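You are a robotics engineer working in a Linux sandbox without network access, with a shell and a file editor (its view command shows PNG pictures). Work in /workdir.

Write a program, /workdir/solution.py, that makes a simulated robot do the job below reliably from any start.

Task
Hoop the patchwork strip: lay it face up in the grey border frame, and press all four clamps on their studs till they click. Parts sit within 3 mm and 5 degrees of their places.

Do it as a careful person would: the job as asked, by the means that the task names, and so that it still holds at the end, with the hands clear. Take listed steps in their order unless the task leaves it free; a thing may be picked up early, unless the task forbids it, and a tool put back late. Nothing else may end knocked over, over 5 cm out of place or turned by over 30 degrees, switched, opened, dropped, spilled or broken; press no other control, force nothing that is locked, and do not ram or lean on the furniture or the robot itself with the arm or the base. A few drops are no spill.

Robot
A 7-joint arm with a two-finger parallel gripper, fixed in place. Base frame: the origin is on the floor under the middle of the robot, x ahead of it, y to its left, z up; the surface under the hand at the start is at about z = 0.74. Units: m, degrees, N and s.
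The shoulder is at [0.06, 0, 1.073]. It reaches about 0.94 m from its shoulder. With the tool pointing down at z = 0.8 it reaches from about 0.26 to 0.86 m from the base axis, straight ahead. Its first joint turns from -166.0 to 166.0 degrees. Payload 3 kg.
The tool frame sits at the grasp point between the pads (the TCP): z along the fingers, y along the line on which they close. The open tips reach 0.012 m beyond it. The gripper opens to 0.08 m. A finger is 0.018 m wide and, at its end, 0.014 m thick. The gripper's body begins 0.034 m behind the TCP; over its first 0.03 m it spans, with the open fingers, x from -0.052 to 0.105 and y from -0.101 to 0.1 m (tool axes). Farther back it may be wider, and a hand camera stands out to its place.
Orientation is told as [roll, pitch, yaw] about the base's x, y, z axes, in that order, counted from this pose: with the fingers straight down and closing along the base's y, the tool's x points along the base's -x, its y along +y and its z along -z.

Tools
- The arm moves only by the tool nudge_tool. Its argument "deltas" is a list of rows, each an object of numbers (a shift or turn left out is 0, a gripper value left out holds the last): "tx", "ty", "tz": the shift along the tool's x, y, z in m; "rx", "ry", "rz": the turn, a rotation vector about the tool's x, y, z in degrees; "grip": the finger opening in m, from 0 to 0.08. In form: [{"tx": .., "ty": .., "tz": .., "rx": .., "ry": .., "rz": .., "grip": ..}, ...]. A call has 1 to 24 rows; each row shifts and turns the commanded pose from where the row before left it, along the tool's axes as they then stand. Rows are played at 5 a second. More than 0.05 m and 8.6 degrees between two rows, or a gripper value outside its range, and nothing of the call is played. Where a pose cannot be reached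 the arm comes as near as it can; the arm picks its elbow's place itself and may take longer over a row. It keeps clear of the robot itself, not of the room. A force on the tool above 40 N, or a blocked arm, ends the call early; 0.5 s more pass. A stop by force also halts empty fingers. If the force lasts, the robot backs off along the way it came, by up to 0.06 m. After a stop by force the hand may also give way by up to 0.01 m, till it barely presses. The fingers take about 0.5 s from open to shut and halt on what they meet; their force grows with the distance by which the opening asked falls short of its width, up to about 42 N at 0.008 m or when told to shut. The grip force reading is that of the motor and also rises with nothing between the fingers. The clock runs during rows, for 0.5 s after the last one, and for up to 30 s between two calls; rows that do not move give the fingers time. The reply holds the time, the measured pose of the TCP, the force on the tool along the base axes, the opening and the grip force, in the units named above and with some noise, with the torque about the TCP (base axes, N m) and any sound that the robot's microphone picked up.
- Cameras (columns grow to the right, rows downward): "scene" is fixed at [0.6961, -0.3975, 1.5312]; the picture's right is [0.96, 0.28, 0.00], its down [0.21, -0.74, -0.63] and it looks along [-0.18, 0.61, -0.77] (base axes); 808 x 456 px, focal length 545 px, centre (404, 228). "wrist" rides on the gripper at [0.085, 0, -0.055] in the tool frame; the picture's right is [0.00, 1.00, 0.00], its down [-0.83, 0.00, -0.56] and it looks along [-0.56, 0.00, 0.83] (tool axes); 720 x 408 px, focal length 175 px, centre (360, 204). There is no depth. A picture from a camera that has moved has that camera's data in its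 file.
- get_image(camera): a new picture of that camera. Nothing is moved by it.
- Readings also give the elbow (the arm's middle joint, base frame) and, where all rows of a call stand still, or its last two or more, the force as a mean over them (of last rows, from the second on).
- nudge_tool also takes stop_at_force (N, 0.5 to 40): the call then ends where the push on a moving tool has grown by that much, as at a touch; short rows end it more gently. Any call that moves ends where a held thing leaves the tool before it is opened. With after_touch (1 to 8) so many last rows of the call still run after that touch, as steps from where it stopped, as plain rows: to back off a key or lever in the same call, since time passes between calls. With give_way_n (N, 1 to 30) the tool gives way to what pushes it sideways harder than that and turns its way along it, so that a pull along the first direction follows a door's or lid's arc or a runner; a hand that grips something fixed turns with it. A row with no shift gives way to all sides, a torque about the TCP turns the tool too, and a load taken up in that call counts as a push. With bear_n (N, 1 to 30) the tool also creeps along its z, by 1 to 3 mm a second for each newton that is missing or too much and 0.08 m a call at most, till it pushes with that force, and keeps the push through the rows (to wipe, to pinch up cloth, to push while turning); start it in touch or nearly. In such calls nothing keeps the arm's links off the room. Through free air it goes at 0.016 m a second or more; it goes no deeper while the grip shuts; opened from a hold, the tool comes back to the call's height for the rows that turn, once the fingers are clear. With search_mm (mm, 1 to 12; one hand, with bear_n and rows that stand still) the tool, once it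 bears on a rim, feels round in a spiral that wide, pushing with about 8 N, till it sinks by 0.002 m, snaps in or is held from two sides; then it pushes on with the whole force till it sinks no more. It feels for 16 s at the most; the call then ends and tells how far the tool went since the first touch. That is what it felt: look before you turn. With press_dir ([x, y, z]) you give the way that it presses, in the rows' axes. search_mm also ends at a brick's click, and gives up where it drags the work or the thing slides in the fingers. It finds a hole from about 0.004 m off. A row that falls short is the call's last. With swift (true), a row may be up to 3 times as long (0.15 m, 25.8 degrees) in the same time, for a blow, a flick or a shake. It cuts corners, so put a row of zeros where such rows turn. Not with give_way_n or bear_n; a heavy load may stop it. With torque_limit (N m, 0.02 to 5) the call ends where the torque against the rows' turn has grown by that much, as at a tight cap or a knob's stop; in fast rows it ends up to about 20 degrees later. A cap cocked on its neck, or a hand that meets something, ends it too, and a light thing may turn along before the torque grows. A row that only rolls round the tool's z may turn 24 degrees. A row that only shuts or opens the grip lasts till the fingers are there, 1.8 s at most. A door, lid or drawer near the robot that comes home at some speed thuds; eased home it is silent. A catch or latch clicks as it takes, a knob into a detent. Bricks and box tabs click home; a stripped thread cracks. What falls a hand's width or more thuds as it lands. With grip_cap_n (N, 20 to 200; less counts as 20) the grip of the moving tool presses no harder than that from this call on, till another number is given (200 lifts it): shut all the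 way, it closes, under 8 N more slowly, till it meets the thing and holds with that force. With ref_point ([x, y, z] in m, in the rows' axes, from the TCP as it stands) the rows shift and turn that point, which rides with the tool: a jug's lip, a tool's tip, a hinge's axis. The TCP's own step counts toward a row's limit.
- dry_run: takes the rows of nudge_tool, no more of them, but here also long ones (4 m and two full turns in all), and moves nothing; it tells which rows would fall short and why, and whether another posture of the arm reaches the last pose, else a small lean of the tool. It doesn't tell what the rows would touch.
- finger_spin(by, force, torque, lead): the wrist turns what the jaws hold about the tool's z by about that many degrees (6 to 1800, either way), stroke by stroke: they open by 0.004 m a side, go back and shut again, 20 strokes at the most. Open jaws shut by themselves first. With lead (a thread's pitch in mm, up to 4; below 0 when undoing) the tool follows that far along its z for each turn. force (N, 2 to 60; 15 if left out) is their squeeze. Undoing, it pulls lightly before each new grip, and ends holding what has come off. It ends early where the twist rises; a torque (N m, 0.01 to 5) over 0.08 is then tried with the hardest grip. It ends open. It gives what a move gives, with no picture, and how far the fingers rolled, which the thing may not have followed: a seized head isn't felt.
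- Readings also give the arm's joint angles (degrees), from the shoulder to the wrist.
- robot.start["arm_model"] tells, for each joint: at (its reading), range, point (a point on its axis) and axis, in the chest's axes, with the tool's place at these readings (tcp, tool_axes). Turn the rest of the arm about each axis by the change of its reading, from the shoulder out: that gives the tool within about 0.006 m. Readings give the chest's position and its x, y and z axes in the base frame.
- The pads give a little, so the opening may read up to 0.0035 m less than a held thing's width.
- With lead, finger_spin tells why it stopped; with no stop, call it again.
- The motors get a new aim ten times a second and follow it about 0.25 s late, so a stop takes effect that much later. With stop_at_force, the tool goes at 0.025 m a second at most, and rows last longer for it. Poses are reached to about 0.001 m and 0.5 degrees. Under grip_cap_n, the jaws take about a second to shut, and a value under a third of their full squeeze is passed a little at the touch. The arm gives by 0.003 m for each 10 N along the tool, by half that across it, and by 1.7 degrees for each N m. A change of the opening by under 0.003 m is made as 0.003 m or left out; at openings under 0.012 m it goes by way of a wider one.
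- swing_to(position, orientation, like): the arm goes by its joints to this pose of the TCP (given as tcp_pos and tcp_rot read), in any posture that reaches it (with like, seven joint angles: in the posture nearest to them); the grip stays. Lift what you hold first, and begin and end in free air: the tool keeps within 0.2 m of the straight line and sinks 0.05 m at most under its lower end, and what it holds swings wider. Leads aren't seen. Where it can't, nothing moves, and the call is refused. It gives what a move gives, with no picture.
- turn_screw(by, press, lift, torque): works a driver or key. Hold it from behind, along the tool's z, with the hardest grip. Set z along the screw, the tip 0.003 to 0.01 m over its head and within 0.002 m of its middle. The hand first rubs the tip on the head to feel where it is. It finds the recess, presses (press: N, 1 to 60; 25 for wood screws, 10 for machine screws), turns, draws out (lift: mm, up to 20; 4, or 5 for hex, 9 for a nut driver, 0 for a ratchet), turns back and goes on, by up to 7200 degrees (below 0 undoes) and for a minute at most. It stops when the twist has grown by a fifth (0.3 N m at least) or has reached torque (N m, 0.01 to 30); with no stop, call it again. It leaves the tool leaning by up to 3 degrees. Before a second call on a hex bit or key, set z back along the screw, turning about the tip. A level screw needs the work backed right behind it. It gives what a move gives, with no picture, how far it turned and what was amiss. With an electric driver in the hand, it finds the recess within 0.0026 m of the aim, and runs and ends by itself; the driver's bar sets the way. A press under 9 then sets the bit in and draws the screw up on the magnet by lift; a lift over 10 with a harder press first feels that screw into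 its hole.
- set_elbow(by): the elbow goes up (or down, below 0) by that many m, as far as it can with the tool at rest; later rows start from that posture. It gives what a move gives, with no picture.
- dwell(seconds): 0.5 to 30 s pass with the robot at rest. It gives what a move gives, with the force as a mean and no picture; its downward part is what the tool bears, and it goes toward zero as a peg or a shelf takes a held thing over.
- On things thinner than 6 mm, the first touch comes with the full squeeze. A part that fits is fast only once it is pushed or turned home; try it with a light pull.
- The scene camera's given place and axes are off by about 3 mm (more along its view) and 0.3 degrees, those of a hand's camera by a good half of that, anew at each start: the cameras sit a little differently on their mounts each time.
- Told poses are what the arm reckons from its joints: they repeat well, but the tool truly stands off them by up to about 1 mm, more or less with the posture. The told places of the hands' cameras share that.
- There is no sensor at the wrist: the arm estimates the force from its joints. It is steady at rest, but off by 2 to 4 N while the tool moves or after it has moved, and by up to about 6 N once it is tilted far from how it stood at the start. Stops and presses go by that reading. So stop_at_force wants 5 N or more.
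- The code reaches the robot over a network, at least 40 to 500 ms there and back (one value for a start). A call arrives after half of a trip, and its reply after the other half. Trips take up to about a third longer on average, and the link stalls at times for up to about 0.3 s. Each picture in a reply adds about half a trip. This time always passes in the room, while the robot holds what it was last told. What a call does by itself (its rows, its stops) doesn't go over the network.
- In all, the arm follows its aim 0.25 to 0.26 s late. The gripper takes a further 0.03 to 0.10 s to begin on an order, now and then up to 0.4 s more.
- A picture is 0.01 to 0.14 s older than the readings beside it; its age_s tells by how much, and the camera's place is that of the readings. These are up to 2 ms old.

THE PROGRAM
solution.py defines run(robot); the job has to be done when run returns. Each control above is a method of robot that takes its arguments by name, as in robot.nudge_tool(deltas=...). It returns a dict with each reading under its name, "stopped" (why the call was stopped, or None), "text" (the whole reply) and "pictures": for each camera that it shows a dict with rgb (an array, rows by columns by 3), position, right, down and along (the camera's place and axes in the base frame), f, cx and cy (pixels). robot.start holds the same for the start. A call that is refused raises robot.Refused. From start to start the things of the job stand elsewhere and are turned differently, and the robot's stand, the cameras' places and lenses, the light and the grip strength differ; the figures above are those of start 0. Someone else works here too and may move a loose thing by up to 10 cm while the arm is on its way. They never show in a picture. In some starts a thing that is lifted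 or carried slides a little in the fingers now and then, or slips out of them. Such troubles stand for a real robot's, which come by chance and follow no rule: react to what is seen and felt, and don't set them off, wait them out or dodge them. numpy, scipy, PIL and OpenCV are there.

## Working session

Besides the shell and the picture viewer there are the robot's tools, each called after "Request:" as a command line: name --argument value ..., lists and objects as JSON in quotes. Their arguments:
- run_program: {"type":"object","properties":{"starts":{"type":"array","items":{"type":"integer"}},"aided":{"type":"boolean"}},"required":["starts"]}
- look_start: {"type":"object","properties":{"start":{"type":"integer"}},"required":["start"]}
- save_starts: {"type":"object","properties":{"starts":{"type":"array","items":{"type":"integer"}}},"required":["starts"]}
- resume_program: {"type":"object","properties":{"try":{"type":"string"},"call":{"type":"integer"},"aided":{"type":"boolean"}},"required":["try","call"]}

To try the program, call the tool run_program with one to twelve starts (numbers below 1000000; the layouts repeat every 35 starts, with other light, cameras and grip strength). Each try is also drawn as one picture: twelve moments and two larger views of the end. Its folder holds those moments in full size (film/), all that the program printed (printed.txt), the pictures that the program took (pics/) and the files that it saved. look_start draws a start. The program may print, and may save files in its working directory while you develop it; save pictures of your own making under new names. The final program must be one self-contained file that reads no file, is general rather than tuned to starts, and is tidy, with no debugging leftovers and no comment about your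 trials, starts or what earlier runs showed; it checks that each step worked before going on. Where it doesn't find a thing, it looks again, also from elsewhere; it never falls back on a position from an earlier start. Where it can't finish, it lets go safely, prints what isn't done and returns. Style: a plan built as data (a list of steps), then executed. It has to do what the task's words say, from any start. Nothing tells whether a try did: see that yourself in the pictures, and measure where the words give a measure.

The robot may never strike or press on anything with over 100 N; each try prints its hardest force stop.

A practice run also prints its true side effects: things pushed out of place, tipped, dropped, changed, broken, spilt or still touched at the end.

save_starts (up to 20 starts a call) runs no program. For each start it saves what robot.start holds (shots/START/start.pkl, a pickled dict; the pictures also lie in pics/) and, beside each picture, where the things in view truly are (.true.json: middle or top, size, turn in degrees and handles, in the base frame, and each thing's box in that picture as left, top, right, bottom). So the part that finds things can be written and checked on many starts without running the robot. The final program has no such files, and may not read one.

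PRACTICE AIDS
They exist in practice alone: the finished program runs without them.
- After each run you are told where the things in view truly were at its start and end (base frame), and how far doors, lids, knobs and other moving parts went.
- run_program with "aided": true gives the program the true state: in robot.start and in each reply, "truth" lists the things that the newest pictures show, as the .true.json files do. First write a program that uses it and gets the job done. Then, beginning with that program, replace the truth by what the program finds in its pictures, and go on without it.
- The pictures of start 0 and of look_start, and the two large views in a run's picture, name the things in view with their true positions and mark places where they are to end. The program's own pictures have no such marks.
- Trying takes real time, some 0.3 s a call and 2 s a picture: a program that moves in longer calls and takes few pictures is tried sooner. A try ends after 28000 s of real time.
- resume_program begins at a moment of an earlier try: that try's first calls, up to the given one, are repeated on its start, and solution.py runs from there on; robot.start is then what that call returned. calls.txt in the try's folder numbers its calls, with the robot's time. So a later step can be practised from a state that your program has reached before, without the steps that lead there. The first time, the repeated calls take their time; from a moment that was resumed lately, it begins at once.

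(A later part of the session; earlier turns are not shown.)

```bash
cd /workdir; grep -n "" runs/037_start94/log.txt | grep -v "search " | sed -n 25,175p | cut -c1-260
```

```text
59:   pic7 measure/locate/examine/judged strip (802.7,287.5,766.8) y-89.9 t0.1 sup 1.00 moved [0.5, 0.1, 0.3, -0.1, 0.0, -0.0]
60:   MEASURED strip (0.0,139.9,8.8) y0.1 t0.1
61:   grasp c1.8 room6.0 off14 z-1.5 lean0 sl0 w55/67 stretch 0.709
62:29.0 hover/travel/move/follow n3  [0.8031, 0.2734, 0.8306] [0.1, 0.0, 90.2] e[0.4, -0.1, -0.2]/0.2 F[0.1, 0.4, -0.2] g0.067/0.1 J[17, 66, 7, 50, -7, 65, -68]~-70 
63:34.1 bring/pick/lower/follow n22 [8] [0.803, 0.273, 0.7755] [0.1, 0.0, 90.2] e[0.3, -0.5, -0.3]/0.2 F[0.5, 2.2, 0.6] g0.067/0.0 J[17, 72, 7, 46, -7, 62, -68]~-70 
64:35.7 lay/bring/pick/grip n2 [20] [0.803, 0.273, 0.7755] [0.1, 0.0, 89.8] e[0.3, -0.5, -0.3]/0.3 F[0.2, 1.9, 0.7] g0.0544/10.7 J[17, 72, 7, 46, -7, 62, -67]~-70 
65:37.2 pick/rise/move/follow n4  [0.8028, 0.2732, 0.788] [0.1, 0.0, 89.8] e[0.1, -0.3, -0.2]/0.3 F[0.9, 0.1, 0.6] g0.0544/10.3 J[17, 71, 7, 47, -7, 63, -67]~-70 
66:   pic8 lay/bring/pick/measure_held strip (802.7,287.9,779.6) y-90.0 t0.3 sup 1.00 moved [-0.1, -0.1, 0.3, -0.2, 0.0, 0.2]
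67:39.5 line_up/travel/move/follow n6  [0.6628, 0.2727, 0.7878] [-0.1, 0.0, 89.8] e[-0.1, -0.2, -0.1]/0.1 F[0.9, 1.6, -0.9] g0.0544/10.7 J[17, 43, 8, 100, -9, 38, -60]~-65 
68:   pic9 lay/bring/line_up/measure_held strip (662.9,287.3,778.9) y-90.1 t0.1 sup 1.00 moved [0.1, -0.0, -0.5, -0.2, 0.0, 0.1]
69:   pic9 lay/bring/line_up/measure_frame frame (663.1,287.9,758.2) y-90.1 t0.1 sup 0.89 moved [-0.3, 0.3, 0.2, -0.0, -0.1, -0.1]
70:41.5 bring/line_up/move/follow n4  [0.6629, 0.2735, 0.7806] [-0.1, 0.0, 89.8] e[-0.1, 0.2, -0.0]/0.1 F[-0.3, 1.1, -1.8] g0.0544/10.6 J[17, 44, 8, 100, -9, 37, -60]~-65 
71:43.7 lay/lower/follow n12 [5] [0.663, 0.2731, 0.7709] [0.0, 0.0, 89.8] e[-0.0, -0.2, 6.3]/0.2 F[0.3, 1.0, 1.9] g0.0544/10.1 J[17, 45, 8, 99, -9, 36, -60]~-65 TOUCH8
72:44.7 lay/release/grip n2 [200] [0.663, 0.2731, 0.7709] [0.0, 0.0, 89.8] e[-0.0, -0.2, 0.0]/0.2 F[0.8, 0.8, 1.9] g0.0634/0.0 J[17, 45, 8, 99, -9, 36, -60]~-65 
73:46.8 release/rise/move/follow n7  [0.6629, 0.2739, 0.816] [0.0, 0.0, 89.8] e[-0.1, 0.6, 0.1]/0.2 F[1.3, 2.6, 0.5] g0.0634/0.0 J[17, 40, 8, 101, -8, 40, -60]~-65 
74:48.0 inspect/travel/move/follow n3  [0.6628, 0.2873, 0.8213] [0.0, 0.0, 89.7] e[-0.3, -0.6, -0.4]/0.2 F[-1.1, 1.7, 1.3] g0.0634/0.2 J[18, 40, 9, 99, -8, 41, -59]~-64 
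75:   pic10 lay/inspect strip (662.5,287.8,756.7) y-90.1 t0.3 sup 1.00 moved [0.1, -0.5, 0.0, -0.3, -0.0, 0.0]
76:   pic10 lay/inspect/measure_frame frame (662.7,287.9,758.1) y-89.9 t0.1 sup 0.82 moved [-0.4, -0.1, 0.1, -0.1, -0.0, 0.1]
77:   INSPECT strip [0.15, -0.16, 0.09, -0.27, -0.01, -0.15]
78:===== press on the far long clamp
79:   grasp c0.0 room6.0 off0 z3.0 lean0 sl0 w22/34 stretch 0.530
80:51.8 hover/travel/move/follow n12  [0.5147, 0.4004, 0.8093] [0.1, 0.0, 167.2] e[0.2, -0.5, -0.7]/0.1 F[-0.9, 0.6, 0.6] g0.0634/0.0 J[16, 36, 25, 113, -26, 36, -109]~-126 
81:53.0 bring/approach/hover/grip n2 [200] [0.5147, 0.4003, 0.8092] [0.1, 0.0, 167.1] e[0.2, -0.6, -0.8]/0.2 F[-0.9, 0.8, 0.8] g0.0342/0.0 J[16, 36, 25, 113, -26, 36, -109]~-126 
85:   pic11 measure/locate/examine/judged long clamp (517.4,399.7,746.8) y167.6 t0.1 sup 1.00 moved [-1.2, 0.1, -0.2, 0.0, -0.1, -0.2]
86:   MEASURED long clamp (-112.1,-145.4,-11.2) y-102.4 t0.1
87:   grasp c0.0 room5.8 off0 z3.0 lean0 sl0 w22/34 stretch 0.531
88:55.4 hover/travel/move/follow n3  [0.5176, 0.3997, 0.8093] [0.1, 0.0, 167.6] e[0.2, 0.0, -0.5]/0.2 F[0.0, 0.9, 1.4] g0.0342/0.0 J[16, 36, 25, 113, -26, 36, -110]~-126 
89:60.5 bring/pick/lower/follow n22 [8] [0.5175, 0.3998, 0.7541] [0.1, 0.0, 167.6] e[0.1, 0.1, -0.7]/0.2 F[0.0, 0.9, 1.0] g0.0342/0.0 J[18, 43, 22, 110, -29, 32, -107]~-126 
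90:61.7 clamp/bring/pick/grip n2 [60] [0.5176, 0.3998, 0.7542] [0.1, 0.0, 167.6] e[0.2, 0.1, -0.6]/0.2 F[0.0, 0.9, 1.2] g0.0212/35.9 J[18, 43, 22, 110, -29, 32, -107]~-126 
91:63.6 pick/rise/move/follow n6  [0.5174, 0.3999, 0.7921] [0.1, 0.0, 167.6] e[0.0, 0.2, -0.5]/0.2 F[1.0, 1.1, -1.0] g0.0/25.3 J[16, 39, 24, 112, -27, 35, -109]~-126 stopped in row 6: the held thing left the tool; the commanded pose is now the measured one
92:!!!!! 63.6 the arm was stopped: stopped in row 6: the held thing left the tool; the commanded pose is now the measured one
93:press on the far long clamp: the arm was stopped: stopped in row 6: the held thing left the tool; the commanded pose is now the measured one
94:===== press on the far long clamp
95:64.8 recover/release/grip n2 [200] [0.5174, 0.3999, 0.792] [0.1, 0.0, 167.6] e[0.0, 0.0, -0.1]/0.0 F[0.9, 1.3, -0.8] g0.0299/0.1 J[16, 39, 24, 112, -27, 35, -109]~-126 
96:66.9 release/rise/move/follow n7  [0.5171, 0.3995, 0.8366] [0.1, 0.0, 167.6] e[-0.3, -0.4, -0.5]/0.0 F[2.0, 0.6, -0.8] g0.0299/0.0 J[14, 33, 28, 114, -24, 39, -111]~-126 
97:   grasp c0.0 room6.0 off0 z3.0 lean0 sl0 w22/34 stretch 0.529
98:68.2 hover/travel/move/follow n3  [0.5169, 0.3997, 0.8209] [0.1, 0.0, 167.6] e[-0.3, -0.2, -0.1]/0.1 F[0.1, -0.8, 0.3] g0.0299/0.0 J[15, 35, 27, 113, -25, 37, -110]~-126 
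99:69.2 bring/approach/hover/grip n2 [200] [0.5169, 0.3996, 0.8209] [0.1, 0.0, 167.6] e[-0.3, -0.3, -0.1]/0.1 F[0.2, -0.7, 0.3] g0.0338/0.0 J[15, 35, 27, 113, -25, 37, -110]~-126 
107:   pic12 measure/locate/examine/judged long clamp (516.4,415.6,749.2) y-21.9 t45.0 sup 0.49 moved [0.6, -0.3, -1.5, 19.2, 2.1, -1.8]
108:   pic12 measure/locate/examine/judged long clamp (520.2,414.2,751.2) y158.0 t45.9 sup 0.50 moved [-3.0, 0.4, -1.7, -20.7, -1.8, -0.9]
109:   pic12 measure/locate/examine/judged long clamp (515.6,415.8,747.1) y157.9 t43.5 sup 0.48 moved [0.5, 0.4, -2.9, -32.2, -4.6, -2.4]
110:   pic12 measure/locate/examine/judged long clamp (517.8,415.0,751.0) y158.1 t6.8 sup 0.33 moved [-1.7, -0.4, 0.7, 4.6, -1.4, 0.1]
111:   pic12 measure/locate/examine/judged long clamp (517.8,415.0,751.0) y158.1 t6.9 sup 0.33 moved [-1.5, -0.4, 0.7, 4.7, -1.2, -0.0]
113:   pic12 measure/locate/examine/judged long clamp on its side (535.2,403.8,759.6) y-22.2 t0.0 sup 0.41 moved [-8.0, 0.2, -0.4, 0.0, 0.0, -1.3]
117:   pic12 measure/locate/examine/judged long clamp on its side (517.9,410.4,750.8) y-21.6 t0.0 sup 0.99 moved [3.5, 0.5, -0.2, -0.0, 0.0, -0.3]
118:   pic12 measure/locate/examine/judged long clamp on its side (497.1,418.6,750.9) y-21.6 t0.0 sup 0.74 moved [4.5, -0.6, -0.1, 0.0, 0.0, 0.8]
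119:   MEASURED long clamp on its side (-122.8,-144.9,-7.2) y68.4 t0.0
120:   grasp c0.0 room5.8 off0 z3.0 lean0 sl0 w14/26 stretch 0.538
121:75.3 hover/travel/move/follow n4  [0.518, 0.4098, 0.8096] [0.2, -0.1, 158.4] e[0.1, -0.6, -0.2]/0.2 F[-1.9, -1.2, 0.8] g0.0338/0.1 J[18, 37, 24, 111, -24, 37, -101]~-117 
122:76.5 bring/approach/hover/grip n2 [200] [0.518, 0.4098, 0.8097] [0.2, -0.1, 158.4] e[0.1, -0.6, -0.1]/0.2 F[-2.2, -0.9, 1.0] g0.0259/0.0 J[18, 37, 24, 111, -24, 37, -101]~-117 
123:81.6 bring/pick/lower/follow n22 [8] [0.518, 0.4107, 0.7551] [0.2, -0.1, 158.4] e[0.1, 0.3, 0.3]/0.2 F[-2.7, 0.0, -1.1] g0.0259/0.1 J[20, 44, 21, 109, -28, 32, -99]~-117 
124:82.8 clamp/bring/pick/grip n2 [60] [0.518, 0.4107, 0.755] [0.2, -0.1, 158.4] e[0.1, 0.3, 0.2]/0.2 F[-2.7, 0.1, -0.9] g0.014/36.1 J[20, 44, 21, 109, -28, 32, -99]~-117 
125:84.7 pick/rise/move/follow n6  [0.5178, 0.4101, 0.793] [0.2, -0.1, 158.4] e[-0.1, -0.3, -0.3]/0.2 F[-0.6, -1.7, -3.5] g0.014/36.1 J[18, 39, 24, 111, -26, 36, -100]~-117 
126:   pic13 clamp/bring/pick/measure_held long clamp on its side (518.1,410.1,788.9) y-21.4 t0.7 sup 1.00 moved [0.3, 0.1, 0.1, 0.1, -0.7, 0.2]
127:86.6 put_down/travel/move/follow n4  [0.4628, 0.4069, 0.7933] [0.1, -0.9, 164.8] e[0.2, -0.6, 0.2]/0.1 F[0.4, 1.5, 0.6] g0.014/35.8 J[18, 35, 26, 120, -27, 32, -101]~-121 
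128:90.7 set_aside/put_down/lower/follow n17 [6] [0.4628, 0.4076, 0.7548] [0.1, -0.4, 164.7] e[0.2, 0.1, 2.7]/0.4 F[-1.2, -0.5, 3.8] g0.014/36.3 J[21, 40, 23, 118, -31, 28, -99]~-120 
129:92.3 set_aside/put_down/release/grip n2 [200] [0.4628, 0.4075, 0.7547] [0.1, -0.3, 164.7] e[0.2, -0.0, 2.6]/0.5 F[-0.4, 1.3, 0.6] g0.022/0.1 J[21, 40, 23, 118, -31, 28, -99]~-120 
130:94.4 release/rise/move/follow n7  [0.4627, 0.4071, 0.7974] [0.1, -0.8, 164.7] e[0.1, -0.4, 0.3]/0.1 F[0.4, 0.8, 0.5] g0.022/0.1 J[17, 34, 27, 120, -27, 32, -101]~-121 
131:99.7 hover/travel/move/follow n22  [0.5083, 0.3955, 0.8114] [1.8, 38.9, 19.4] e[-0.0, 0.2, 1.3]/0.3 F[0.2, -0.3, 0.9] g0.022/0.1 J[34, 52, 4, 78, 10, 87, 15]~13 
132:101.7 hover/travel/move/follow n7  [0.5185, 0.3921, 0.8131] [0.0, 48.2, -14.7] e[-0.2, -0.5, 0.1]/0.4 F[2.9, -0.3, 1.6] g0.022/0.0 J[27, 51, 4, 82, 29, 85, 33]~29 
133:102.8 turn_over/take/hover/grip n2 [200] [0.5185, 0.3921, 0.813] [0.0, 48.2, -14.7] e[-0.2, -0.5, -0.0]/0.4 F[2.9, -0.6, 1.6] g0.0259/0.1 J[27, 51, 4, 82, 29, 85, 33]~29 
134:107.8 take/pick/lower/follow n22 [8] [0.5182, 0.3924, 0.7587] [0.0, 48.2, -14.7] e[-0.5, -0.2, 0.7]/0.4 F[1.3, -1.8, 2.2] g0.0259/0.0 J[28, 57, 3, 79, 30, 82, 31]~28 
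135:109.1 turn_over/take/pick/grip n2 [60] [0.5184, 0.3923, 0.7589] [0.0, 47.9, -14.7] e[-0.3, -0.3, 0.9]/0.3 F[1.1, 0.5, 2.1] g0.0133/35.5 J[28, 57, 3, 79, 30, 82, 31]~28 
136:111.0 pick/rise/move/follow n6  [0.5185, 0.3923, 0.7976] [0.0, 47.9, -14.7] e[-0.2, -0.3, 0.7]/0.3 F[0.7, 0.6, -1.7] g0.0133/35.6 J[28, 52, 3, 82, 30, 84, 32]~29 
137:   pic14 turn_over/take/pick/measure_held long clamp on its side (463.2,407.0,788.8) y-15.5 t0.9 sup 1.00 moved [0.4, 0.2, -0.9, -0.0, 0.9, -0.8]
138:116.6 put_down/travel/move/follow n22  [0.5111, 0.3281, 0.9106] [-10.2, -2.8, 52.5] e[0.2, -0.4, 0.5]/0.1 F[-0.1, 1.6, 1.1] g0.0133/35.9 J[35, 13, 2, 129, -17, 34, -1]~1 
139:120.8 put_down/travel/move/follow n18  [0.5041, 0.2777, 0.8954] [-0.9, -42.8, 105.3] e[-0.6, -0.3, 0.3]/0.4 F[0.6, 1.6, -2.0] g0.0133/36.0 J[-20, 18, 43, 134, 52, 39, -127]~-144 
140:124.7 quarter_turn/put_down/lower/follow n17 [6] [0.5043, 0.2781, 0.8564] [-0.9, -42.8, 105.8] e[-0.4, 0.1, 2.3]/0.3 F[-0.1, 1.1, 1.0] g0.0133/36.1 J[-18, 25, 42, 133, 52, 34, -130]~-150 TOUCH16
141:125.7 quarter_turn/put_down/release/grip n2 [200] [0.5042, 0.2781, 0.8564] [-0.9, -42.8, 105.8] e[-0.5, 0.1, 0.0]/0.3 F[-0.1, 1.0, 0.6] g0.0223/0.0 J[-18, 25, 42, 133, 52, 34, -130]~-150 
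142:127.7 release/rise/move/follow n7  [0.5039, 0.2781, 0.901] [-0.9, -42.8, 105.8] e[-0.8, 0.1, -0.4]/0.3 F[0.1, -1.5, -1.2] g0.0223/0.0 J[-20, 17, 43, 134, 52, 40, -127]~-143 
143:131.3 hover/travel/move/follow n14  [0.513, 0.2902, 0.9128] [0.4, -42.1, -165.1] e[-0.4, -0.2, -0.1]/0.4 F[0.8, -0.4, 0.0] g0.0223/0.0 J[-2, 42, 39, 92, -10, 95, -154]~-169 
144:132.6 quarter_turn/take/hover/grip n2 [200] [0.513, 0.2901, 0.9128] [0.4, -42.1, -165.2] e[-0.4, -0.3, -0.1]/0.3 F[0.9, -0.2, 0.2] g0.0346/0.1 J[-2, 42, 39, 92, -10, 95, -154]~-169 
145:137.6 take/pick/lower/follow n22 [8] [0.5136, 0.2903, 0.8576] [0.4, -42.1, -165.2] e[0.2, -0.1, -0.3]/0.3 F[1.0, -1.3, 2.7] g0.0346/0.1 J[-1, 47, 37, 92, -12, 90, -154]~-170 
146:138.9 quarter_turn/take/pick/grip n2 [60] [0.5136, 0.2903, 0.8577] [0.4, -42.1, -165.1] e[0.2, -0.1, -0.2]/0.4 F[0.8, -1.2, 2.8] g0.0212/36.0 J[-1, 47, 37, 92, -12, 90, -154]~-170 
147:140.2 pick/rise/move/follow n6  [0.5132, 0.2904, 0.8949] [0.4, -42.0, -165.2] e[-0.2, -0.0, -0.8]/0.3 F[2.6, 2.1, 0.6] g0.0/25.4 J[-2, 43, 38, 92, -10, 93, -154]~-170 stopped in row 5: the held thing left the tool; the commanded pose is now the measured on
148:!!!!! 140.2 the arm was stopped: stopped in row 5: the held thing left the tool; the commanded pose is now the measured one
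149:press on the far long clamp: the arm was stopped: stopped in row 5: the held thing left the tool; the commanded pose is now the measured one
150:===== press on the far long clamp
151:141.5 recover/release/grip n2 [200] [0.5132, 0.2903, 0.895] [0.4, -42.1, -165.2] e[0.0, -0.1, 0.1]/0.1 F[1.9, 2.1, 0.3] g0.0299/0.1 J[-2, 43, 38, 92, -10, 93, -154]~-170 
152:143.6 release/rise/move/follow n7  [0.5132, 0.2908, 0.94] [0.4, -42.1, -165.2] e[0.0, 0.4, 0.1]/0.1 F[0.6, 0.1, 0.5] g0.0299/0.0 J[-2, 40, 40, 91, -8, 98, -154]~-169 
153:   grasp c0.0 room6.0 off0 z3.0 lean0 sl0 w22/34 stretch 0.451
154:147.9 hover/travel/move/follow n18  [0.5032, 0.2872, 0.8215] [0.0, -0.2, 123.5] e[0.6, -0.0, 0.5]/0.2 F[1.3, 1.5, -1.9] g0.0299/0.0 J[13, 23, 19, 131, -16, 28, -80]~-91 
155:149.0 bring/approach/hover/grip n2 [200] [0.5032, 0.2871, 0.8215] [0.0, -0.2, 123.5] e[0.6, -0.1, 0.5]/0.2 F[1.3, 1.2, -1.7] g0.0338/0.2 J[13, 23, 19, 131, -16, 28, -80]~-91 
163:   pic15 measure/locate/examine/judged long clamp (570.0,358.2,757.4) y33.4 t9.5 sup 0.96 moved [13.1, 2.6, -1.0, 0.3, -10.8, -11.2]
164:   pic15 measure/locate/examine/judged long clamp (570.0,359.5,756.1) y32.5 t10.1 sup 0.96 moved [12.4, -0.2, 1.5, -2.9, -7.7, -7.3]
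165:   pic15 measure/locate/examine/judged long clamp (568.1,359.7,754.5) y36.7 t6.1 sup 0.81 moved [11.5, 1.1, -0.0, -2.4, -2.7, -2.7]
166:   pic15 measure/locate/examine/judged long clamp (570.0,359.5,756.1) y32.5 t10.1 sup 0.97 moved [12.9, -0.4, 1.5, -2.6, -7.5, -7.3]
167:   pic15 measure/locate/examine/judged long clamp (566.1,358.6,753.9) y40.6 t5.5 sup 0.68 moved [9.5, 1.0, -0.0, -2.8, 2.8, 2.3]
173:   pic15 measure/locate/examine/judged long clamp on its side (569.4,348.3,764.5) y38.5 t13.0 sup 0.56 moved [-0.9, -1.1, 1.9, 4.0, 4.9, 2.2]
174:   pic15 measure/locate/examine/judged long clamp on its side (569.1,344.4,768.3) y40.2 t13.8 sup 0.60 moved [-0.1, 1.0, -0.8, 4.5, 0.3, -0.3]
175:   pic15 measure/locate/examine/judged long clamp on its side (569.2,345.7,767.0) y39.6 t13.6 sup 0.62 moved [-0.6, 0.6, 0.4, 1.5, 2.2, -0.3]
176:   pic15 measure/locate/examine/judged long clamp on its side (562.6,334.7,772.9) y-130.9 t19.8 sup 0.40 moved [-6.1, 1.1, 3.3, 1.4, -3.2, -0.0]
177:   pic15 measure/locate/examine/judged long clamp on its side (567.8,337.7,774.2) y-136.7 t15.9 sup 0.52 moved [-10.8, 2.0, 5.8, 1.4, 5.9, -3.8]
179:   pic15 measure/locate/examine/judged long clamp (567.0,358.2,755.9) y-141.0 t0.5 sup 0.60 moved [2.6, -1.0, -0.1, 0.5, 0.2, -1.3]
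182:   pic15 measure/locate/examine/judged long clamp (570.0,352.3,764.7) y-141.0 t0.3 sup 0.54 moved [1.8, -1.7, -0.3, 0.3, -0.0, 0.1]
185:   pic15 measure/locate/examine/judged long clamp (570.0,360.2,755.5) y-148.0 t10.6 sup 0.97 moved [-1.4, -1.9, -0.9, -4.6, 0.5, -0.6]
186:   pic15 measure/locate/examine/judged long clamp (570.0,358.9,756.7) y-147.1 t9.9 sup 0.98 moved [-2.3, -5.9, -4.1, -3.8, 3.1, -4.6]
187:   pic15 measure/locate/examine/judged long clamp (570.0,358.5,757.1) y-146.9 t9.7 sup 0.97 moved [-2.6, -7.0, -5.2, -0.3, 4.5, -4.4]
188:   pic15 measure/locate/examine/judged long clamp (570.0,358.3,757.2) y-146.8 t9.6 sup 0.97 moved [-3.0, -7.0, -4.9, -3.8, 4.0, -5.7]
189:   pic15 measure/locate/examine/judged long clamp (570.1,358.4,757.2) y-146.8 t9.7 sup 0.97 moved [-2.0, -6.7, -5.0, -3.3, 4.6, -6.2]
190:   MEASURED long clamp (-72.6,-92.8,-2.5) y-58.0 t10.6
191:   grasp c0.8 room5.7 off-6 z3.0 lean0 sl0 w22/34 stretch 0.523
192:161.1 hover/travel/move/follow n14  [0.5735, 0.3634, 0.8192] [4.9, 9.4, -147.9] e[-0.1, 0.2, -0.1]/0.2 F[-0.3, 0.2, -1.6] g0.0338/0.0 J[9, 37, 26, 113, -43, 30, -145]~-162 
199:   pic16 measure/locate/examine/judged long clamp (581.1,366.0,764.5) y32.4 t0.1 sup 0.41 moved [-1.8, -0.7, -0.5, 0.0, -0.1, 0.4]
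201:   pic16 measure/locate/examine/judged long clamp (570.1,358.4,757.4) y-147.5 t9.8 sup 1.00 moved [3.4, 1.0, -2.3, 9.0, 1.7, -0.5]
202:   pic16 measure/locate/examine/judged long clamp (570.1,358.3,757.3) y-147.5 t9.9 sup 1.00 moved [2.5, 1.3, -1.5, 6.6, 1.8, -0.5]
203:   pic16 measure/locate/examine/judged long clamp (570.1,358.4,757.4) y-147.5 t9.8 sup 1.00 moved [3.4, 1.0, -2.5, 8.8, 1.6, -0.4]
204:   pic16 measure/locate/examine/judged long clamp (570.0,358.3,757.3) y-147.5 t9.9 sup 1.00 moved [2.5, 1.3, -1.4, 7.3, 1.9, -0.7]
205:   pic16 measure/locate/examine/judged long clamp (570.1,358.4,757.4) y-147.5 t9.8 sup 1.00 moved [3.3, 1.3, -2.3, 8.7, 1.7, -0.5]
206:   MEASURED long clamp (-70.8,-92.7,-0.6) y-57.5 t9.8
207:   grasp c0.8 room5.8 off-6 z3.0 lean0 sl0 w22/34 stretch 0.523
208:165.8 hover/travel/move/follow n3  [0.5734, 0.3612, 0.8215] [3.8, 9.0, -147.6] e[-0.3, -0.2, 0.3]/0.2 F[0.9, 0.3, -0.7] g0.0338/0.0 J[7, 37, 28, 114, -42, 30, -147]~-166 
209:170.9 bring/pick/lower/follow n22 [8] [0.5737, 0.3622, 0.7661] [3.8, 9.0, -147.6] e[-0.0, 0.8, -0.1]/0.2 F[2.8, 0.7, -1.3] g0.0338/0.1 J[11, 43, 23, 111, -46, 26, -143]~-163 
210:172.1 clamp/bring/pick/grip n2 [60] [0.5737, 0.3622, 0.7661] [3.8, 9.0, -147.6] e[-0.0, 0.8, -0.1]/0.2 F[2.6, 0.8, -1.4] g0.0212/36.2 J[11, 43, 23, 111, -46, 26, -143]~-163 
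211:173.9 pick/rise/move/follow n6  [0.5744, 0.362, 0.8042] [3.8, 9.0, -147.6] e[0.7, 0.6, 0.5]/0.2 F[1.3, -0.2, -1.1] g0.0212/36.2 J[8, 39, 26, 113, -43, 29, -146]~-165 
212:   pic17 clamp/bring/pick/measure_held long clamp (569.2,359.4,795.0) y-147.4 t9.2 sup 1.00 moved [0.8, -1.1, -0.2, 0.6, -0.9, 0.2]
213:178.7 line_up/travel/move/follow n18  [0.6954, 0.2808, 0.793] [-0.5, 1.1, 90.1] e[-0.6, -0.2, -0.2]/0.3 F[0.3, 1.2, 0.1] g0.0212/36.2 J[17, 47, 8, 91, -10, 43, -60]~-65 
214:   pic18 clamp/bring/line_up/measure_held long clamp (695.5,287.4,785.3) y90.0 t0.2 sup 0.90 moved [-0.4, -0.1, 0.5, 0.3, -0.3, -0.1]
215:   pic18 clamp/bring/line_up/measure_frame frame (662.7,287.7,758.5) y-89.9 t0.1 sup 0.70 moved [-0.1, -0.1, 0.5, -0.1, -0.1, 0.1]
216:180.5 bring/line_up/move/follow n4  [0.6966, 0.2811, 0.7853] [-0.5, 1.1, 90.1] e[-0.5, -0.1, 0.0]/0.3 F[0.1, 0.9, -2.0] g0.0212/36.0 J[17, 48, 8, 90, -10, 42, -60]~-65 
217:184.6 clamp/set_on_studs/lower/follow n21 [16] [0.6976, 0.2813, 0.7736] [-0.7, 0.9, 90.1] e[0.5, 0.1, 12.3]/0.5 F[0.7, 0.6, 1.7] g0.0212/35.7 J[17, 50, 8, 89, -10, 41, -60]~-65 TOUCH17
218:188.2 set_on_studs/press/lower/follow n22 [33] [0.6978, 0.2817, 0.7734] [-0.5, 1.3, 90.1] e[0.7, 0.5, 28.4]/0.2 F[0.4, 0.5, 1.5] g0.0212/36.4 J[18, 50, 8, 89, -11, 42, -60]~-64 TOUCH14
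219:189.2 clamp/set_on_studs/release/grip n2 [200] [0.6966, 0.2807, 0.7724] [-0.5, 1.3, 90.1] e[-0.5, -0.5, -1.0]/0.2 F[0.2, 1.6, -0.6] g0.0302/0.1 J[18, 50, 8, 89, -11, 42, -60]~-64 
220:191.2 release/rise/move/follow n7  [0.6967, 0.2812, 0.818] [-0.5, 1.3, 90.1] e[-0.4, 0.0, -0.4]/0.2 F[0.4, 2.5, -2.1] g0.0302/0.2 J[17, 45, 8, 91, -10, 45, -60]~-64 
221:192.6 inspect/travel/move/follow n3  [0.6972, 0.2877, 0.83] [0.1, 0.1, 90.1] e[0.0, -0.1, -0.5]/0.1 F[1.6, -0.2, -1.2] g0.0302/0.1 J[16, 44, 10, 90, -9, 47, -61]~-66 
222:   pic19 clamp/inspect long clamp (697.4,288.1,764.8) y-89.7 t0.5 sup 1.00 moved [-0.3, 0.2, -0.7, -0.5, 0.0, 0.2]
223:   pic19 clamp/inspect/measure_frame frame (663.1,288.2,758.4) y-89.8 t0.1 sup 0.76 moved [-0.6, 0.3, 0.4, -0.1, -0.1, 0.2]
224:   INSPECT long clamp [0.15, -0.23, -0.53, -0.48, 0.04, 0.15]
225:194.2 clamp/press/touch/grip n2 [200] [0.6971, 0.2878, 0.83] [0.1, 0.1, 90.2] e[-0.1, 0.0, -0.5]/0.2 F[1.8, -0.1, -1.2] g0.0043/0.0 J[16, 44, 10, 90, -9, 47, -61]~-66 
226:195.5 touch/travel/move/follow n3  [0.6978, 0.2882, 0.8027] [0.1, 0.1, 90.2] e[-0.4, 0.2, -1.1]/0.2 F[0.3, 2.5, -1.1] g0.0043/0.0 J[17, 47, 9, 89, -10, 44, -60]~-66 
227:196.8 touch/travel/move/follow n3  [0.6979, 0.2882, 0.8029] [0.1, 0.1, 90.2] e[-0.3, 0.2, -0.9]/0.2 F[0.5, 2.3, -1.1] g0.0043/0.1 J[17, 47, 9, 89, -10, 44, -60]~-66 
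228:199.3 press/touch/lower/follow n16 [5] [0.6987, 0.2884, 0.7849] [0.1, 0.1, 90.2] e[0.5, 0.4, 9.1]/0.2 F[-1.7, 3.5, -2.2] g0.0043/0.0 J[17, 49, 9, 88, -10, 43, -60]~-66 TOUCH9
229:202.6 press/press/lower/follow n22 [33] [0.7081, 0.2979, 0.8032] [-1.2, -0.4, 90.5] e[9.9, 9.9, 46.9]/1.3 F[-1.9, -0.7, -0.9] g0.0043/0.1 J[17, 49, 9, 87, -10, 44, -60]~-66 stopped in row 14: the force on the tool passed its limit at 162 N (the readings ar
230:204.2 press/rise/move/follow n5  [0.7072, 0.298, 0.8296] [-1.5, -0.5, 90.5] e[9.0, 10.0, 1.4]/1.6 F[1.6, -0.2, -0.5] g0.0043/0.1 J[17, 46, 10, 88, -10, 46, -60]~-66 
231:205.7 press/rise/move/follow n4  [0.6997, 0.289, 0.8292] [-0.6, -0.2, 90.6] e[1.5, 1.0, 1.0]/0.7 F[-0.4, -0.4, -0.8] g0.0043/0.1 J[16, 44, 10, 90, -10, 46, -61]~-66 
232:207.0 inspect/travel/move/follow n3  [0.6981, 0.2885, 0.8307] [-0.4, -0.3, 90.2] e[0.5, 0.2, 0.3]/0.5 F[0.0, 0.5, 1.2] g0.0043/0.0 J[16, 44, 10, 90, -9, 46, -61]~-66 
233:   pic20 clamp/inspect long clamp (696.4,287.1,768.5) y-88.5 t4.2 sup 1.00 moved [1.1, -1.2, 3.1, -3.6, -2.1, 1.2]
234:   pic20 clamp/inspect/measure_frame frame (661.8,285.9,758.3) y-89.1 t0.0 sup 0.28 moved [1.7, -1.0, 0.3, -0.0, -0.0, 0.9]
235:   INSPECT long clamp [1.12, -1.22, 3.14, -3.61, -2.07, 1.22]
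236:!!!!! 207.0 the long clamp is not on its studs
237:press on the far long clamp: the long clamp is not on its studs
238:===== press on the far long clamp
239:   grasp c0.0 room5.8 off0 z3.0 lean0 sl0 w22/34 stretch 0.631
240:208.7 hover/travel/move/follow n3  [0.6965, 0.2881, 0.8323] [3.3, 1.5, 91.6] e[-0.4, 0.7, 0.8]/0.6 F[0.5, -1.0, 0.9] g0.0043/0.0 J[16, 46, 10, 86, -9, 53, -62]~-67 
241:210.0 bring/approach/hover/grip n2 [200] [0.6965, 0.2881, 0.8323] [3.3, 1.5, 91.6] e[-0.4, 0.7, 0.7]/0.6 F[0.5, -1.0, 0.9] g0.0342/0.0 J[16, 46, 10, 86, -9, 52, -62]~-67 
245:   pic21 measure/locate/examine/judged long clamp (696.5,289.0,765.9) y-88.5 t0.1 sup 0.85 moved [1.9, 0.4, 0.9, -0.0, 0.1, 0.3]
251:   pic21 measure/locate/examine/judged long clamp on its side (699.7,276.9,790.5) y-90.7 t28.8 sup 0.78 moved [-1.2, 1.0, -0.3, -12.3, -13.7, 0.2]
252:   pic21 measure/locate/examine/judged long clamp on its side (698.8,279.7,799.9) y-89.6 t18.4 sup 0.58 moved [-2.7, 2.6, 8.2, -9.7, -2.7, -1.2]
253:   pic21 measure/locate/examine/judged long clamp on its side (699.5,279.7,792.4) y-90.0 t21.9 sup 0.77 moved [2.1, 1.6, 2.0, -12.5, -8.5, -0.5]
254:   pic21 measure/locate/examine/judged long clamp on its side (699.7,282.9,788.5) y-89.9 t20.9 sup 0.56 moved [1.1, 2.8, 3.6, -8.9, -14.1, 0.6]
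255:   pic21 measure/locate/examine/judged long clamp on its side (700.6,286.6,775.3) y-88.2 t4.7 sup 0.73 moved [-1.2, 1.3, -5.5, -12.8, 3.9, -0.7]
```

View /workdir/runs/037_start94/film.png

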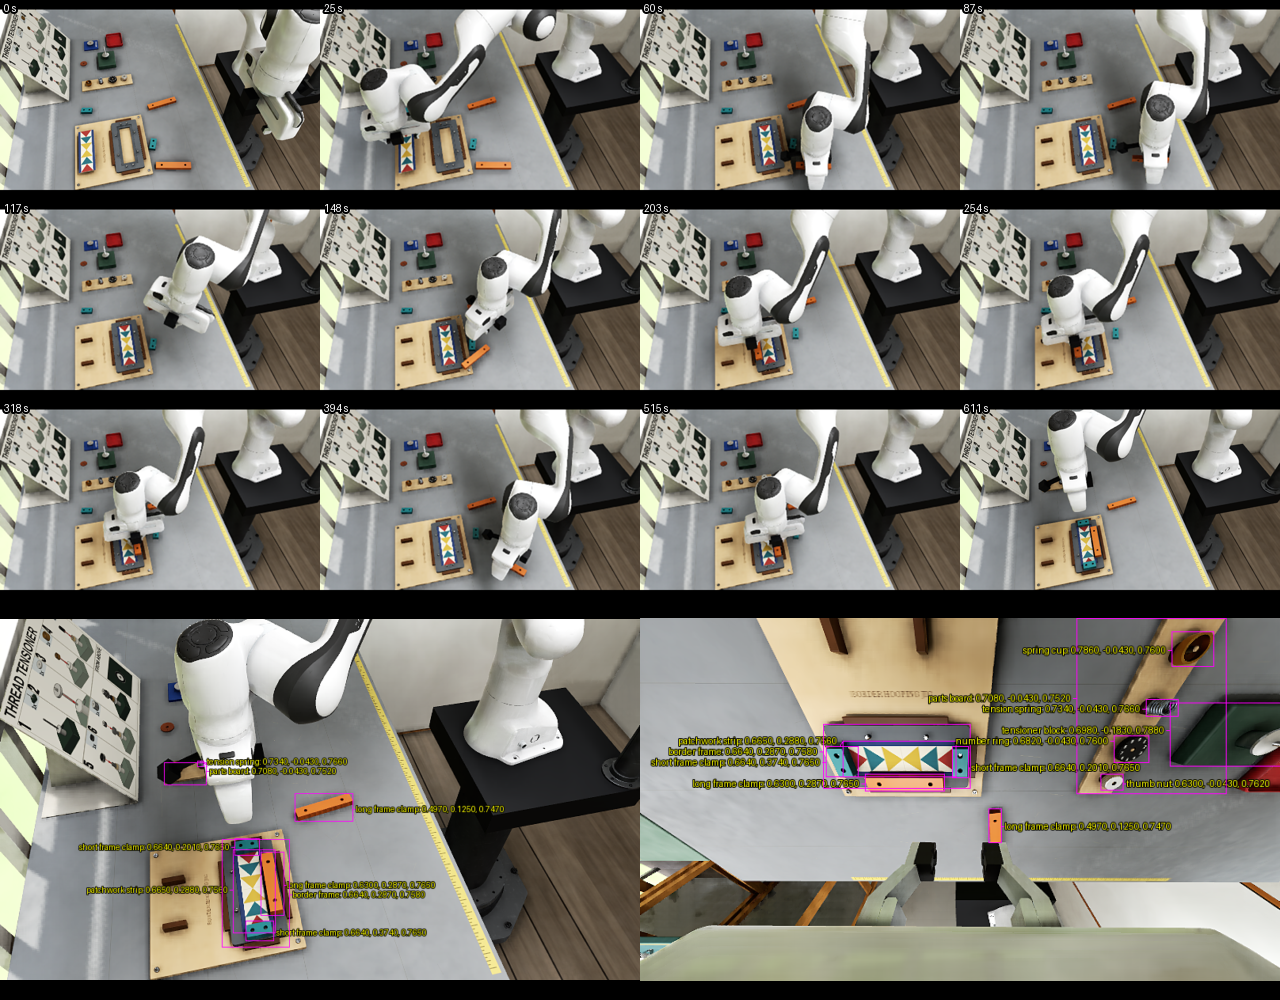

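```bash
cd /workdir; grep -n "" runs/037_start94/log.txt | grep -v "search \|judged" | sed -n '/^255:/,$p;' | head -5;  grep -n "" runs/037_start94/log.txt | grep -v "search \|judged" | awk -F: '$1>255' | grep -E "INSPECT|MEASURED|!!!|=====|heard|passed its|press/lower|set_on_studs/lower|bear|measure_frame" | cut -c1-250 | head -90
```

```text
256:   MEASURED long clamp (-1.4,33.7,7.9) y1.5 t0.1
259:   pic22 clamp/inspect/measure_frame frame (661.3,286.4,758.4) y-88.9 t0.0 sup 0.38 moved [1.2, -1.5, 0.4, -0.0, 0.0, 1.1]
260:   INSPECT long clamp [1.06, -1.3, 3.64, -4.18, -1.64, 1.28]
261:!!!!! 214.7 the long clamp is not on its studs
263:===== press on the far long clamp
280:   MEASURED long clamp (-0.9,33.9,8.2) y1.7 t0.0
283:   pic24 clamp/inspect/measure_frame frame (661.3,285.9,758.4) y-88.9 t0.0 sup 0.36 moved [1.7, -1.5, 0.4, -0.0, 0.0, 1.1]
284:   INSPECT long clamp [1.16, -1.3, 3.58, -3.71, -1.65, 1.31]
285:!!!!! 221.2 the long clamp is not on its studs
287:===== press on the far long clamp
304:   MEASURED long clamp (-1.0,33.9,8.2) y-178.4 t0.0
307:   pic26 clamp/inspect/measure_frame frame (661.3,286.5,758.4) y-88.9 t0.1 sup 0.39 moved [1.1, -1.5, 0.4, -0.0, -0.0, 1.1]
308:   INSPECT long clamp [0.91, -1.28, 3.59, -4.25, -1.8, 1.25]
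309:!!!!! 227.5 the long clamp is not on its studs
311:===== press on the far long clamp
328:   MEASURED long clamp (-1.1,33.8,8.2) y-178.4 t0.0
331:   pic28 clamp/inspect/measure_frame frame (661.2,286.0,758.4) y-88.9 t0.0 sup 0.39 moved [1.6, -1.6, 0.4, -0.0, 0.0, 1.1]
332:   INSPECT long clamp [1.04, -1.4, 3.33, -3.87, -1.45, 1.3]
333:!!!!! 233.8 the long clamp is not on its studs
335:===== press on the far long clamp
352:   MEASURED long clamp (-0.9,33.9,8.2) y-178.4 t0.0
355:   pic30 clamp/inspect/measure_frame frame (661.5,286.5,758.4) y-88.9 t0.0 sup 0.38 moved [1.1, -1.3, 0.4, -0.0, 0.0, 1.1]
356:   INSPECT long clamp [0.97, -1.23, 3.79, -4.22, -1.69, 1.24]
357:!!!!! 239.9 the long clamp is not on its studs
359:===== press on the near long clamp
376:   MEASURED long clamp (-0.7,33.7,8.2) y1.6 t0.0
384:!!!!! 255.6 the arm was stopped: stopped in row 4: the held thing left the tool; the commanded pose is now the measured one
386:===== press on the near long clamp
405:   MEASURED long clamp (-2.1,-14.6,9.5) y-177.3 t6.4
416:   pic35 clamp/bring/line_up/measure_frame frame (662.9,283.9,758.4) y-90.0 t0.0 sup 0.39 moved [3.7, 0.1, 0.4, 0.0, -0.0, 0.0]
428:   MEASURED long clamp (-39.2,-160.6,-11.3) y150.7 t0.2
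437:   pic38 clamp/bring/line_up/measure_frame frame (662.4,283.8,758.4) y-89.9 t0.0 sup 0.44 moved [3.8, -0.4, 0.4, 0.0, -0.0, 0.1]
440:308.7 clamp/set_on_studs/lower/follow n21 [16] [0.6292, 0.2881, 0.7848] [-0.2, 0.7, 90.2] e[0.5, 0.6, 24.1]/0.3 F[0.6, 0.0, 0.0] g0.0212/35.3 J[16, 41, 11, 106, -14, 35, -54]~-62 TOUCH9
441:313.2 set_on_studs/feel_for_fit/bear/follow n6 [12, 4] [0.6281, 0.2853, 0.777] [-0.1, 0.6, 90.3] e[-0.6, -2.2, -7.8]/0.3 F[1.8, 1.2, 0.9] g0.0212/36.0 J[16, 41, 11, 106, -14, 34, -54]~-63 the tool went since the first touch: [-0.0012, -0.0027, -0
445:   pic39 clamp/set_on_studs/line_up/measure_frame frame (664.6,285.7,759.0) y-88.5 t0.1 sup 0.20 moved [1.9, 1.8, 1.0, 0.1, -0.1, 1.5]
448:321.5 clamp/set_on_studs/lower/follow n21 [16] [0.6292, 0.2875, 0.785] [-0.3, -1.2, 90.1] e[0.4, 0.1, 24.0]/0.4 F[1.2, 0.1, 0.4] g0.0212/36.2 J[14, 40, 12, 106, -13, 34, -55]~-65 TOUCH9
449:325.6 set_on_studs/feel_for_fit/bear/follow n6 [12, 4] [0.6292, 0.2857, 0.777] [-0.1, -1.4, 90.1] e[0.4, -1.7, -8.0]/0.1 F[-0.4, 1.0, -0.4] g0.0212/36.1 J[14, 41, 13, 106, -13, 33, -56]~-66 the tool went since the first touch: [0.0005, -0.0019, -
450:329.0 set_on_studs/press/lower/follow n22 [33] [0.6304, 0.2862, 0.777] [-0.1, -1.4, 90.0] e[1.2, 0.5, 28.6]/0.1 F[-1.3, 1.9, 3.3] g0.0212/35.3 J[14, 42, 13, 106, -13, 33, -56]~-66 TOUCH13
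456:   pic40 clamp/inspect/measure_frame frame (665.0,286.6,758.2) y-89.0 t0.1 sup 0.48 moved [1.0, 2.2, 0.2, 0.1, -0.1, 1.0]
457:   INSPECT long clamp [-0.85, -0.77, 2.95, -0.67, -1.85, -0.87]
461:344.3 press/press/lower/follow n22 [33] [0.6315, 0.2904, 0.7889] [-0.1, 0.2, 90.0] e[0.7, 0.4, 28.6]/0.3 F[1.6, 0.1, 2.7] g0.0043/0.1 J[15, 41, 12, 105, -14, 36, -54]~-63 TOUCH13
466:   pic41 clamp/inspect/measure_frame frame (664.9,286.7,758.3) y-89.1 t0.1 sup 0.42 moved [0.8, 2.1, 0.3, 0.0, -0.1, 0.9]
467:   INSPECT long clamp [-1.28, -0.84, 2.87, -1.12, -1.84, -0.94]
471:356.4 press/press/lower/follow n14 [36] [0.633, 0.2906, 0.7889] [-0.1, 0.6, 90.0] e[1.5, 0.2, 29.8]/0.6 F[-2.2, -1.4, 3.2] g0.0043/0.5 J[15, 41, 12, 104, -15, 36, -54]~-62 stopped in row 9: the force on the tool passed its limit at 42 N (the read
476:   pic42 clamp/inspect/measure_frame frame (664.8,286.5,758.3) y-89.1 t0.1 sup 0.39 moved [1.0, 2.0, 0.3, 0.0, -0.1, 0.9]
477:   INSPECT long clamp [-1.25, -0.78, 2.69, -0.42, -2.09, -0.85]
481:368.0 press/press/lower/follow n10 [39] [0.6326, 0.2921, 0.7886] [-0.2, 0.9, 90.0] e[2.2, 1.3, 30.0]/0.8 F[-0.6, 1.1, 2.7] g0.0043/0.1 J[15, 41, 12, 104, -15, 37, -53]~-61 stopped in row 7: the force on the tool passed its limit at 47 N (the read
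486:   pic43 clamp/inspect/measure_frame frame (665.1,286.8,758.2) y-89.1 t0.1 sup 0.43 moved [0.8, 2.3, 0.2, 0.0, -0.1, 0.9]
487:   INSPECT long clamp [-1.66, -0.56, 2.91, 0.6, -1.53, -0.9]
534:!!!!! 479.9 the long clamp did not click
536:===== press on the near long clamp
548:   MEASURED long clamp (-78.4,-198.7,-11.3) y-149.4 t0.1
558:   pic50 clamp/bring/line_up/measure_frame frame (663.5,286.8,757.9) y-89.9 t0.1 sup 0.83 moved [0.7, 0.7, -0.1, -0.0, -0.1, 0.1]
560:509.1 clamp/set_on_studs/lower/follow n21 [16] [0.6299, 0.2881, 0.7754] [-0.6, 0.2, 90.4] e[1.0, 0.9, 14.2]/0.3 F[-1.8, 0.1, 1.4] g0.0212/36.2 J[6, 44, 21, 105, -26, 36, -47]~-63 TOUCH16
561:512.8 set_on_studs/press/lower/follow n22 [33] [0.6298, 0.2882, 0.7738] [-0.6, 0.1, 90.1] e[0.9, 1.0, 27.0]/0.3 F[-4.0, -1.4, 4.6] g0.0212/35.9 J[7, 44, 21, 105, -26, 36, -47]~-63 heard: snap | TOUCH15
568:   pic51 clamp/inspect/measure_frame frame (663.5,287.8,758.0) y-89.9 t0.0 sup 0.84 moved [-0.2, 0.7, 0.0, -0.0, -0.0, 0.1]
569:   INSPECT long clamp [-0.12, 0.55, -0.22, 0.33, 0.47, 0.04]
570:===== press on the left short clamp
598:   MEASURED short clamp (27.1,-111.9,-11.0) y167.9 t0.1
606:   MEASURED short clamp (27.1,-111.9,-11.2) y-12.5 t0.1
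616:   pic55 clamp/bring/line_up/measure_frame frame (663.7,287.1,757.7) y-90.0 t0.1 sup 0.86 moved [0.5, 0.9, -0.3, -0.1, 0.1, 0.0]
618:549.5 clamp/set_on_studs/lower/follow n21 [16] [0.6654, 0.3744, 0.7797] [0.1, 0.0, 0.1] e[1.2, 0.1, 19.1]/0.5 F[-0.8, 0.9, 0.6] g0.0212/35.5 J[28, 51, 5, 85, -6, 44, 35]~32 TOUCH12
619:552.4 set_on_studs/feel_for_fit/bear/follow n6 [12, 4] [0.6648, 0.3746, 0.774] [0.5, 0.0, 0.1] e[0.6, 0.3, -5.7]/0.7 F[0.5, -0.1, 1.1] g0.0212/36.1 J[27, 52, 5, 85, -5, 43, 34]~31 the tool went since the first touch: [-0.0004, 0.0002, -0.0058] | 
620:555.7 set_on_studs/press/lower/follow n22 [33] [0.6648, 0.3746, 0.7727] [0.2, 0.0, 0.0] e[0.0, 0.0, 27.3]/0.3 F[-1.9, -2.9, 4.2] g0.0212/35.6 J[28, 52, 5, 85, -6, 43, 35]~32 heard: snap | TOUCH14
625:   pic56 clamp/inspect/measure_frame frame (663.6,287.9,757.7) y-90.1 t0.1 sup 0.91 moved [-0.3, 0.8, -0.3, -0.0, 0.1, -0.1]
626:   INSPECT short clamp [0.01, -0.65, 0.13, -0.12, 0.39, 0.32]
627:===== press on the right short clamp
637:   MEASURED short clamp (189.9,137.5,-11.2) y-100.7 t0.0
646:   pic60 clamp/bring/line_up/measure_frame frame (663.6,288.1,758.7) y-90.2 t0.1 sup 0.86 moved [-0.5, 0.8, 0.7, -0.0, 0.1, -0.2]
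648:584.6 clamp/set_on_studs/lower/follow n21 [16] [0.6632, 0.2016, 0.7743] [0.0, 0.4, -0.2] e[1.1, 0.4, 12.8]/0.2 F[-0.8, -0.3, 2.3] g0.0212/36.1 J[15, 41, 3, 106, -4, 34, 21]~18 TOUCH18
649:588.1 set_on_studs/press/lower/follow n22 [33] [0.6632, 0.2009, 0.7729] [0.0, 0.0, -0.2] e[1.1, -0.3, 27.2]/0.4 F[-1.1, 0.8, 3.5] g0.0212/35.6 J[15, 41, 3, 106, -4, 33, 21]~19 heard: snap | TOUCH14
655:   pic61 clamp/inspect/measure_frame frame (663.4,288.0,758.4) y-90.1 t0.1 sup 0.98 moved [-0.4, 0.6, 0.4, -0.0, 0.1, -0.1]
656:   INSPECT short clamp [0.43, 0.17, -0.89, -0.19, 0.15, 0.04]
657:===== see that everything is still in place
660:   pic62 review/inspect/measure_frame frame (663.1,288.1,758.0) y-89.8 t0.0 sup 0.97 moved [-0.5, 0.3, 0.0, 0.0, -0.0, 0.2]
661:   INSPECT strip [-0.84, 1.24, -0.03, -0.12, 0.1, -0.2]
664:   pic63 review/inspect/measure_frame frame (663.4,287.7,758.1) y-89.9 t0.0 sup 0.93 moved [-0.1, 0.6, 0.1, -0.0, 0.0, 0.1]
665:   INSPECT long clamp [-0.41, 0.65, -0.05, 0.01, 0.19, -0.03]
668:   pic64 review/inspect/measure_frame frame (663.2,287.8,758.4) y-90.2 t0.1 sup 0.85 moved [-0.2, 0.4, 0.4, 0.1, -0.1, -0.2]
669:   INSPECT short clamp [-0.84, -0.37, -0.98, -1.2, 0.05, 0.03]
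672:   pic65 review/inspect/measure_frame frame (661.9,287.5,757.9) y-89.1 t0.1 sup 0.75 moved [0.1, -0.9, -0.1, -0.0, -0.0, 0.9]
673:   INSPECT short clamp [-1.14, 1.03, -1.04, -0.18, 0.18, -0.74]
674:===== take the hand away
676:!!! clicks 3 pops 0 searches 3 smooth 0 aside 4 drag 0 tip-press 4 turned 2
```

```bash
cd /workdir; sed -n 229p runs/037_start94/log.txt; ls runs/037_start94; grep -n "202\.\|199\.\|204\." runs/037_start94/calls.txt | cut -c1-600; grep -h "passed its limit" runs/*/log.txt | sed -E 's/^([0-9.]+) ([^ ]+) n[0-9]+ (\[[^]]*\]).*limit at ([0-9]+) N.*/\2 \3 \4/' | sort | uniq -c | sort -k4 -n | tail -70
```

```text
202.6 press/press/lower/follow n22 [33] [0.7081, 0.2979, 0.8032] [-1.2, -0.4, 90.5] e[9.9, 9.9, 46.9]/1.3 F[-1.9, -0.7, -0.9] g0.0043/0.1 J[17, 49, 9, 87, -10, 44, -60]~-66 stopped in row 14: the force on the tool passed its limit at 162 N (the readings are from after the stop); the commanded pose is now the measured one
calls.txt
film
film.png
log.txt
pics
printed.txt
solution.py
views.pkl
90:90 199.3 s nudge_tool
91:91 202.6 s nudge_tool
92:92 204.2 s nudge_tool
      1 !!!!! 1055.3 the arm was stopped: stopped in row 3: the force on the tool passed its limit at 40 N (the readings are from after the stop); the commanded pose is now the measured one
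      1 !!!!! 245.8 the arm was stopped: stopped in row 4: the force on the tool passed its limit at 45 N (the readings are from after the stop); the commanded pose is now the measured one
      1 1055.3 hover/travel/move/follow n4  [0.2244, -0.4625, 0.7562] [1.1, -2.5, -55.0] e[1.2, 12.9, -53.8]/9.1 F[-0.5, -0.4, 1.3] g0.0209/47.1 stopped in row 3: the force on the tool passed its limit at 40 N (the readings are from after the stop); the commanded pose is now the measured one
      1 107.0 lay/smooth/follow n15  [0.6158, 0.2891, 0.7703] [0.0, 0.0, 89.6] e3.1/0.5 F[1.1, 0.0, -1.4] g0.0/0.0 stopped in row 14: the force on the tool passed its limit at 40 N (the readings are from after the stop); the commanded pose is now the measured one
      1 245.8 put_down/travel/move/follow n9  [0.6248, 0.3437, 0.803] [-4.1, -3.3, 64.6] e[128.3, -118.4, 7.2]/11.4 F[1.1, 1.0, 0.9] g0.0211/44.7 J[19, 40, 13, 104, -19, 32, -20]~-30 stopped in row 4: the force on the tool passed its limit at 45 N (the readings are from after the stop); the commanded pose is now the measured one
      1 47.5 lay/smooth/follow n16  [0.6127, -0.112, 0.7712] [0.0, -0.1, -90.4] e[0.2, 0.6, 1.1]/0.4 F[0.6, 1.8, 1.9] g0.0/0.0 stopped in row 15: the force on the tool passed its limit at 44 N (the readings are from after the stop); the commanded pose is now the measured one
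      1 lay the strip in the frame: the arm was stopped: stopped in row 4: the force on the tool passed its limit at 45 N (the readings are from after the stop); the commanded pose is now the measured one
      1 press on the right short clamp: the arm was stopped: stopped in row 3: the force on the tool passed its limit at 40 N (the readings are from after the stop); the commanded pose is now the measured one
      1 clamp/set_on_studs/feel_for_fit [12, 4] 40
      1 set_on_studs/feel_for_fit/bear/follow [12, 4] 40
      2 draw_in/slide/bear/follow [7, 18] 40
      2 smooth/slide/bear/follow [7, 18] 40
      1 clamp/bring/pick/grip [200] 40
      1 clamp/set_on_studs/release/grip [200] 40
      1 lay/push_in/follow [8] 40
      1 lay/release/grip [200] 40
      1 press/press/lower/follow [33] 40
      1 press/press/lower/follow [39] 40
      1 set_aside/put_down/lower/follow [6] 40
      1 set_on_studs/press/lower/follow [33] 40
      1 smooth/touch_with_fingertips/lower/follow [5] 40
      2 press/touch/lower/follow [5] 40
     23 lay/approach/drag/follow [20] 40
     10 press/press/lower/follow [36] 41
      1 set_on_studs/press/lower/follow [33] 42
      8 press/press/lower/follow [36] 42
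      1 press/press/lower/follow [36] 43
      1 press/press/lower/follow [39] 43
      5 press/press/lower/follow [39] 44
      4 press/press/lower/follow [39] 45
     10 press/press/lower/follow [39] 46
      8 press/press/lower/follow [39] 47
      8 press/press/lower/follow [39] 48
      5 press/press/lower/follow [39] 49
      2 press/press/lower/follow [39] 50
      3 press/press/lower/follow [39] 51
      1 press/press/lower/follow [39] 52
      1 press/press/lower/follow [33] 59
      1 press/touch/lower/follow [5] 82
      1 press/press/lower/follow [33] 162
```

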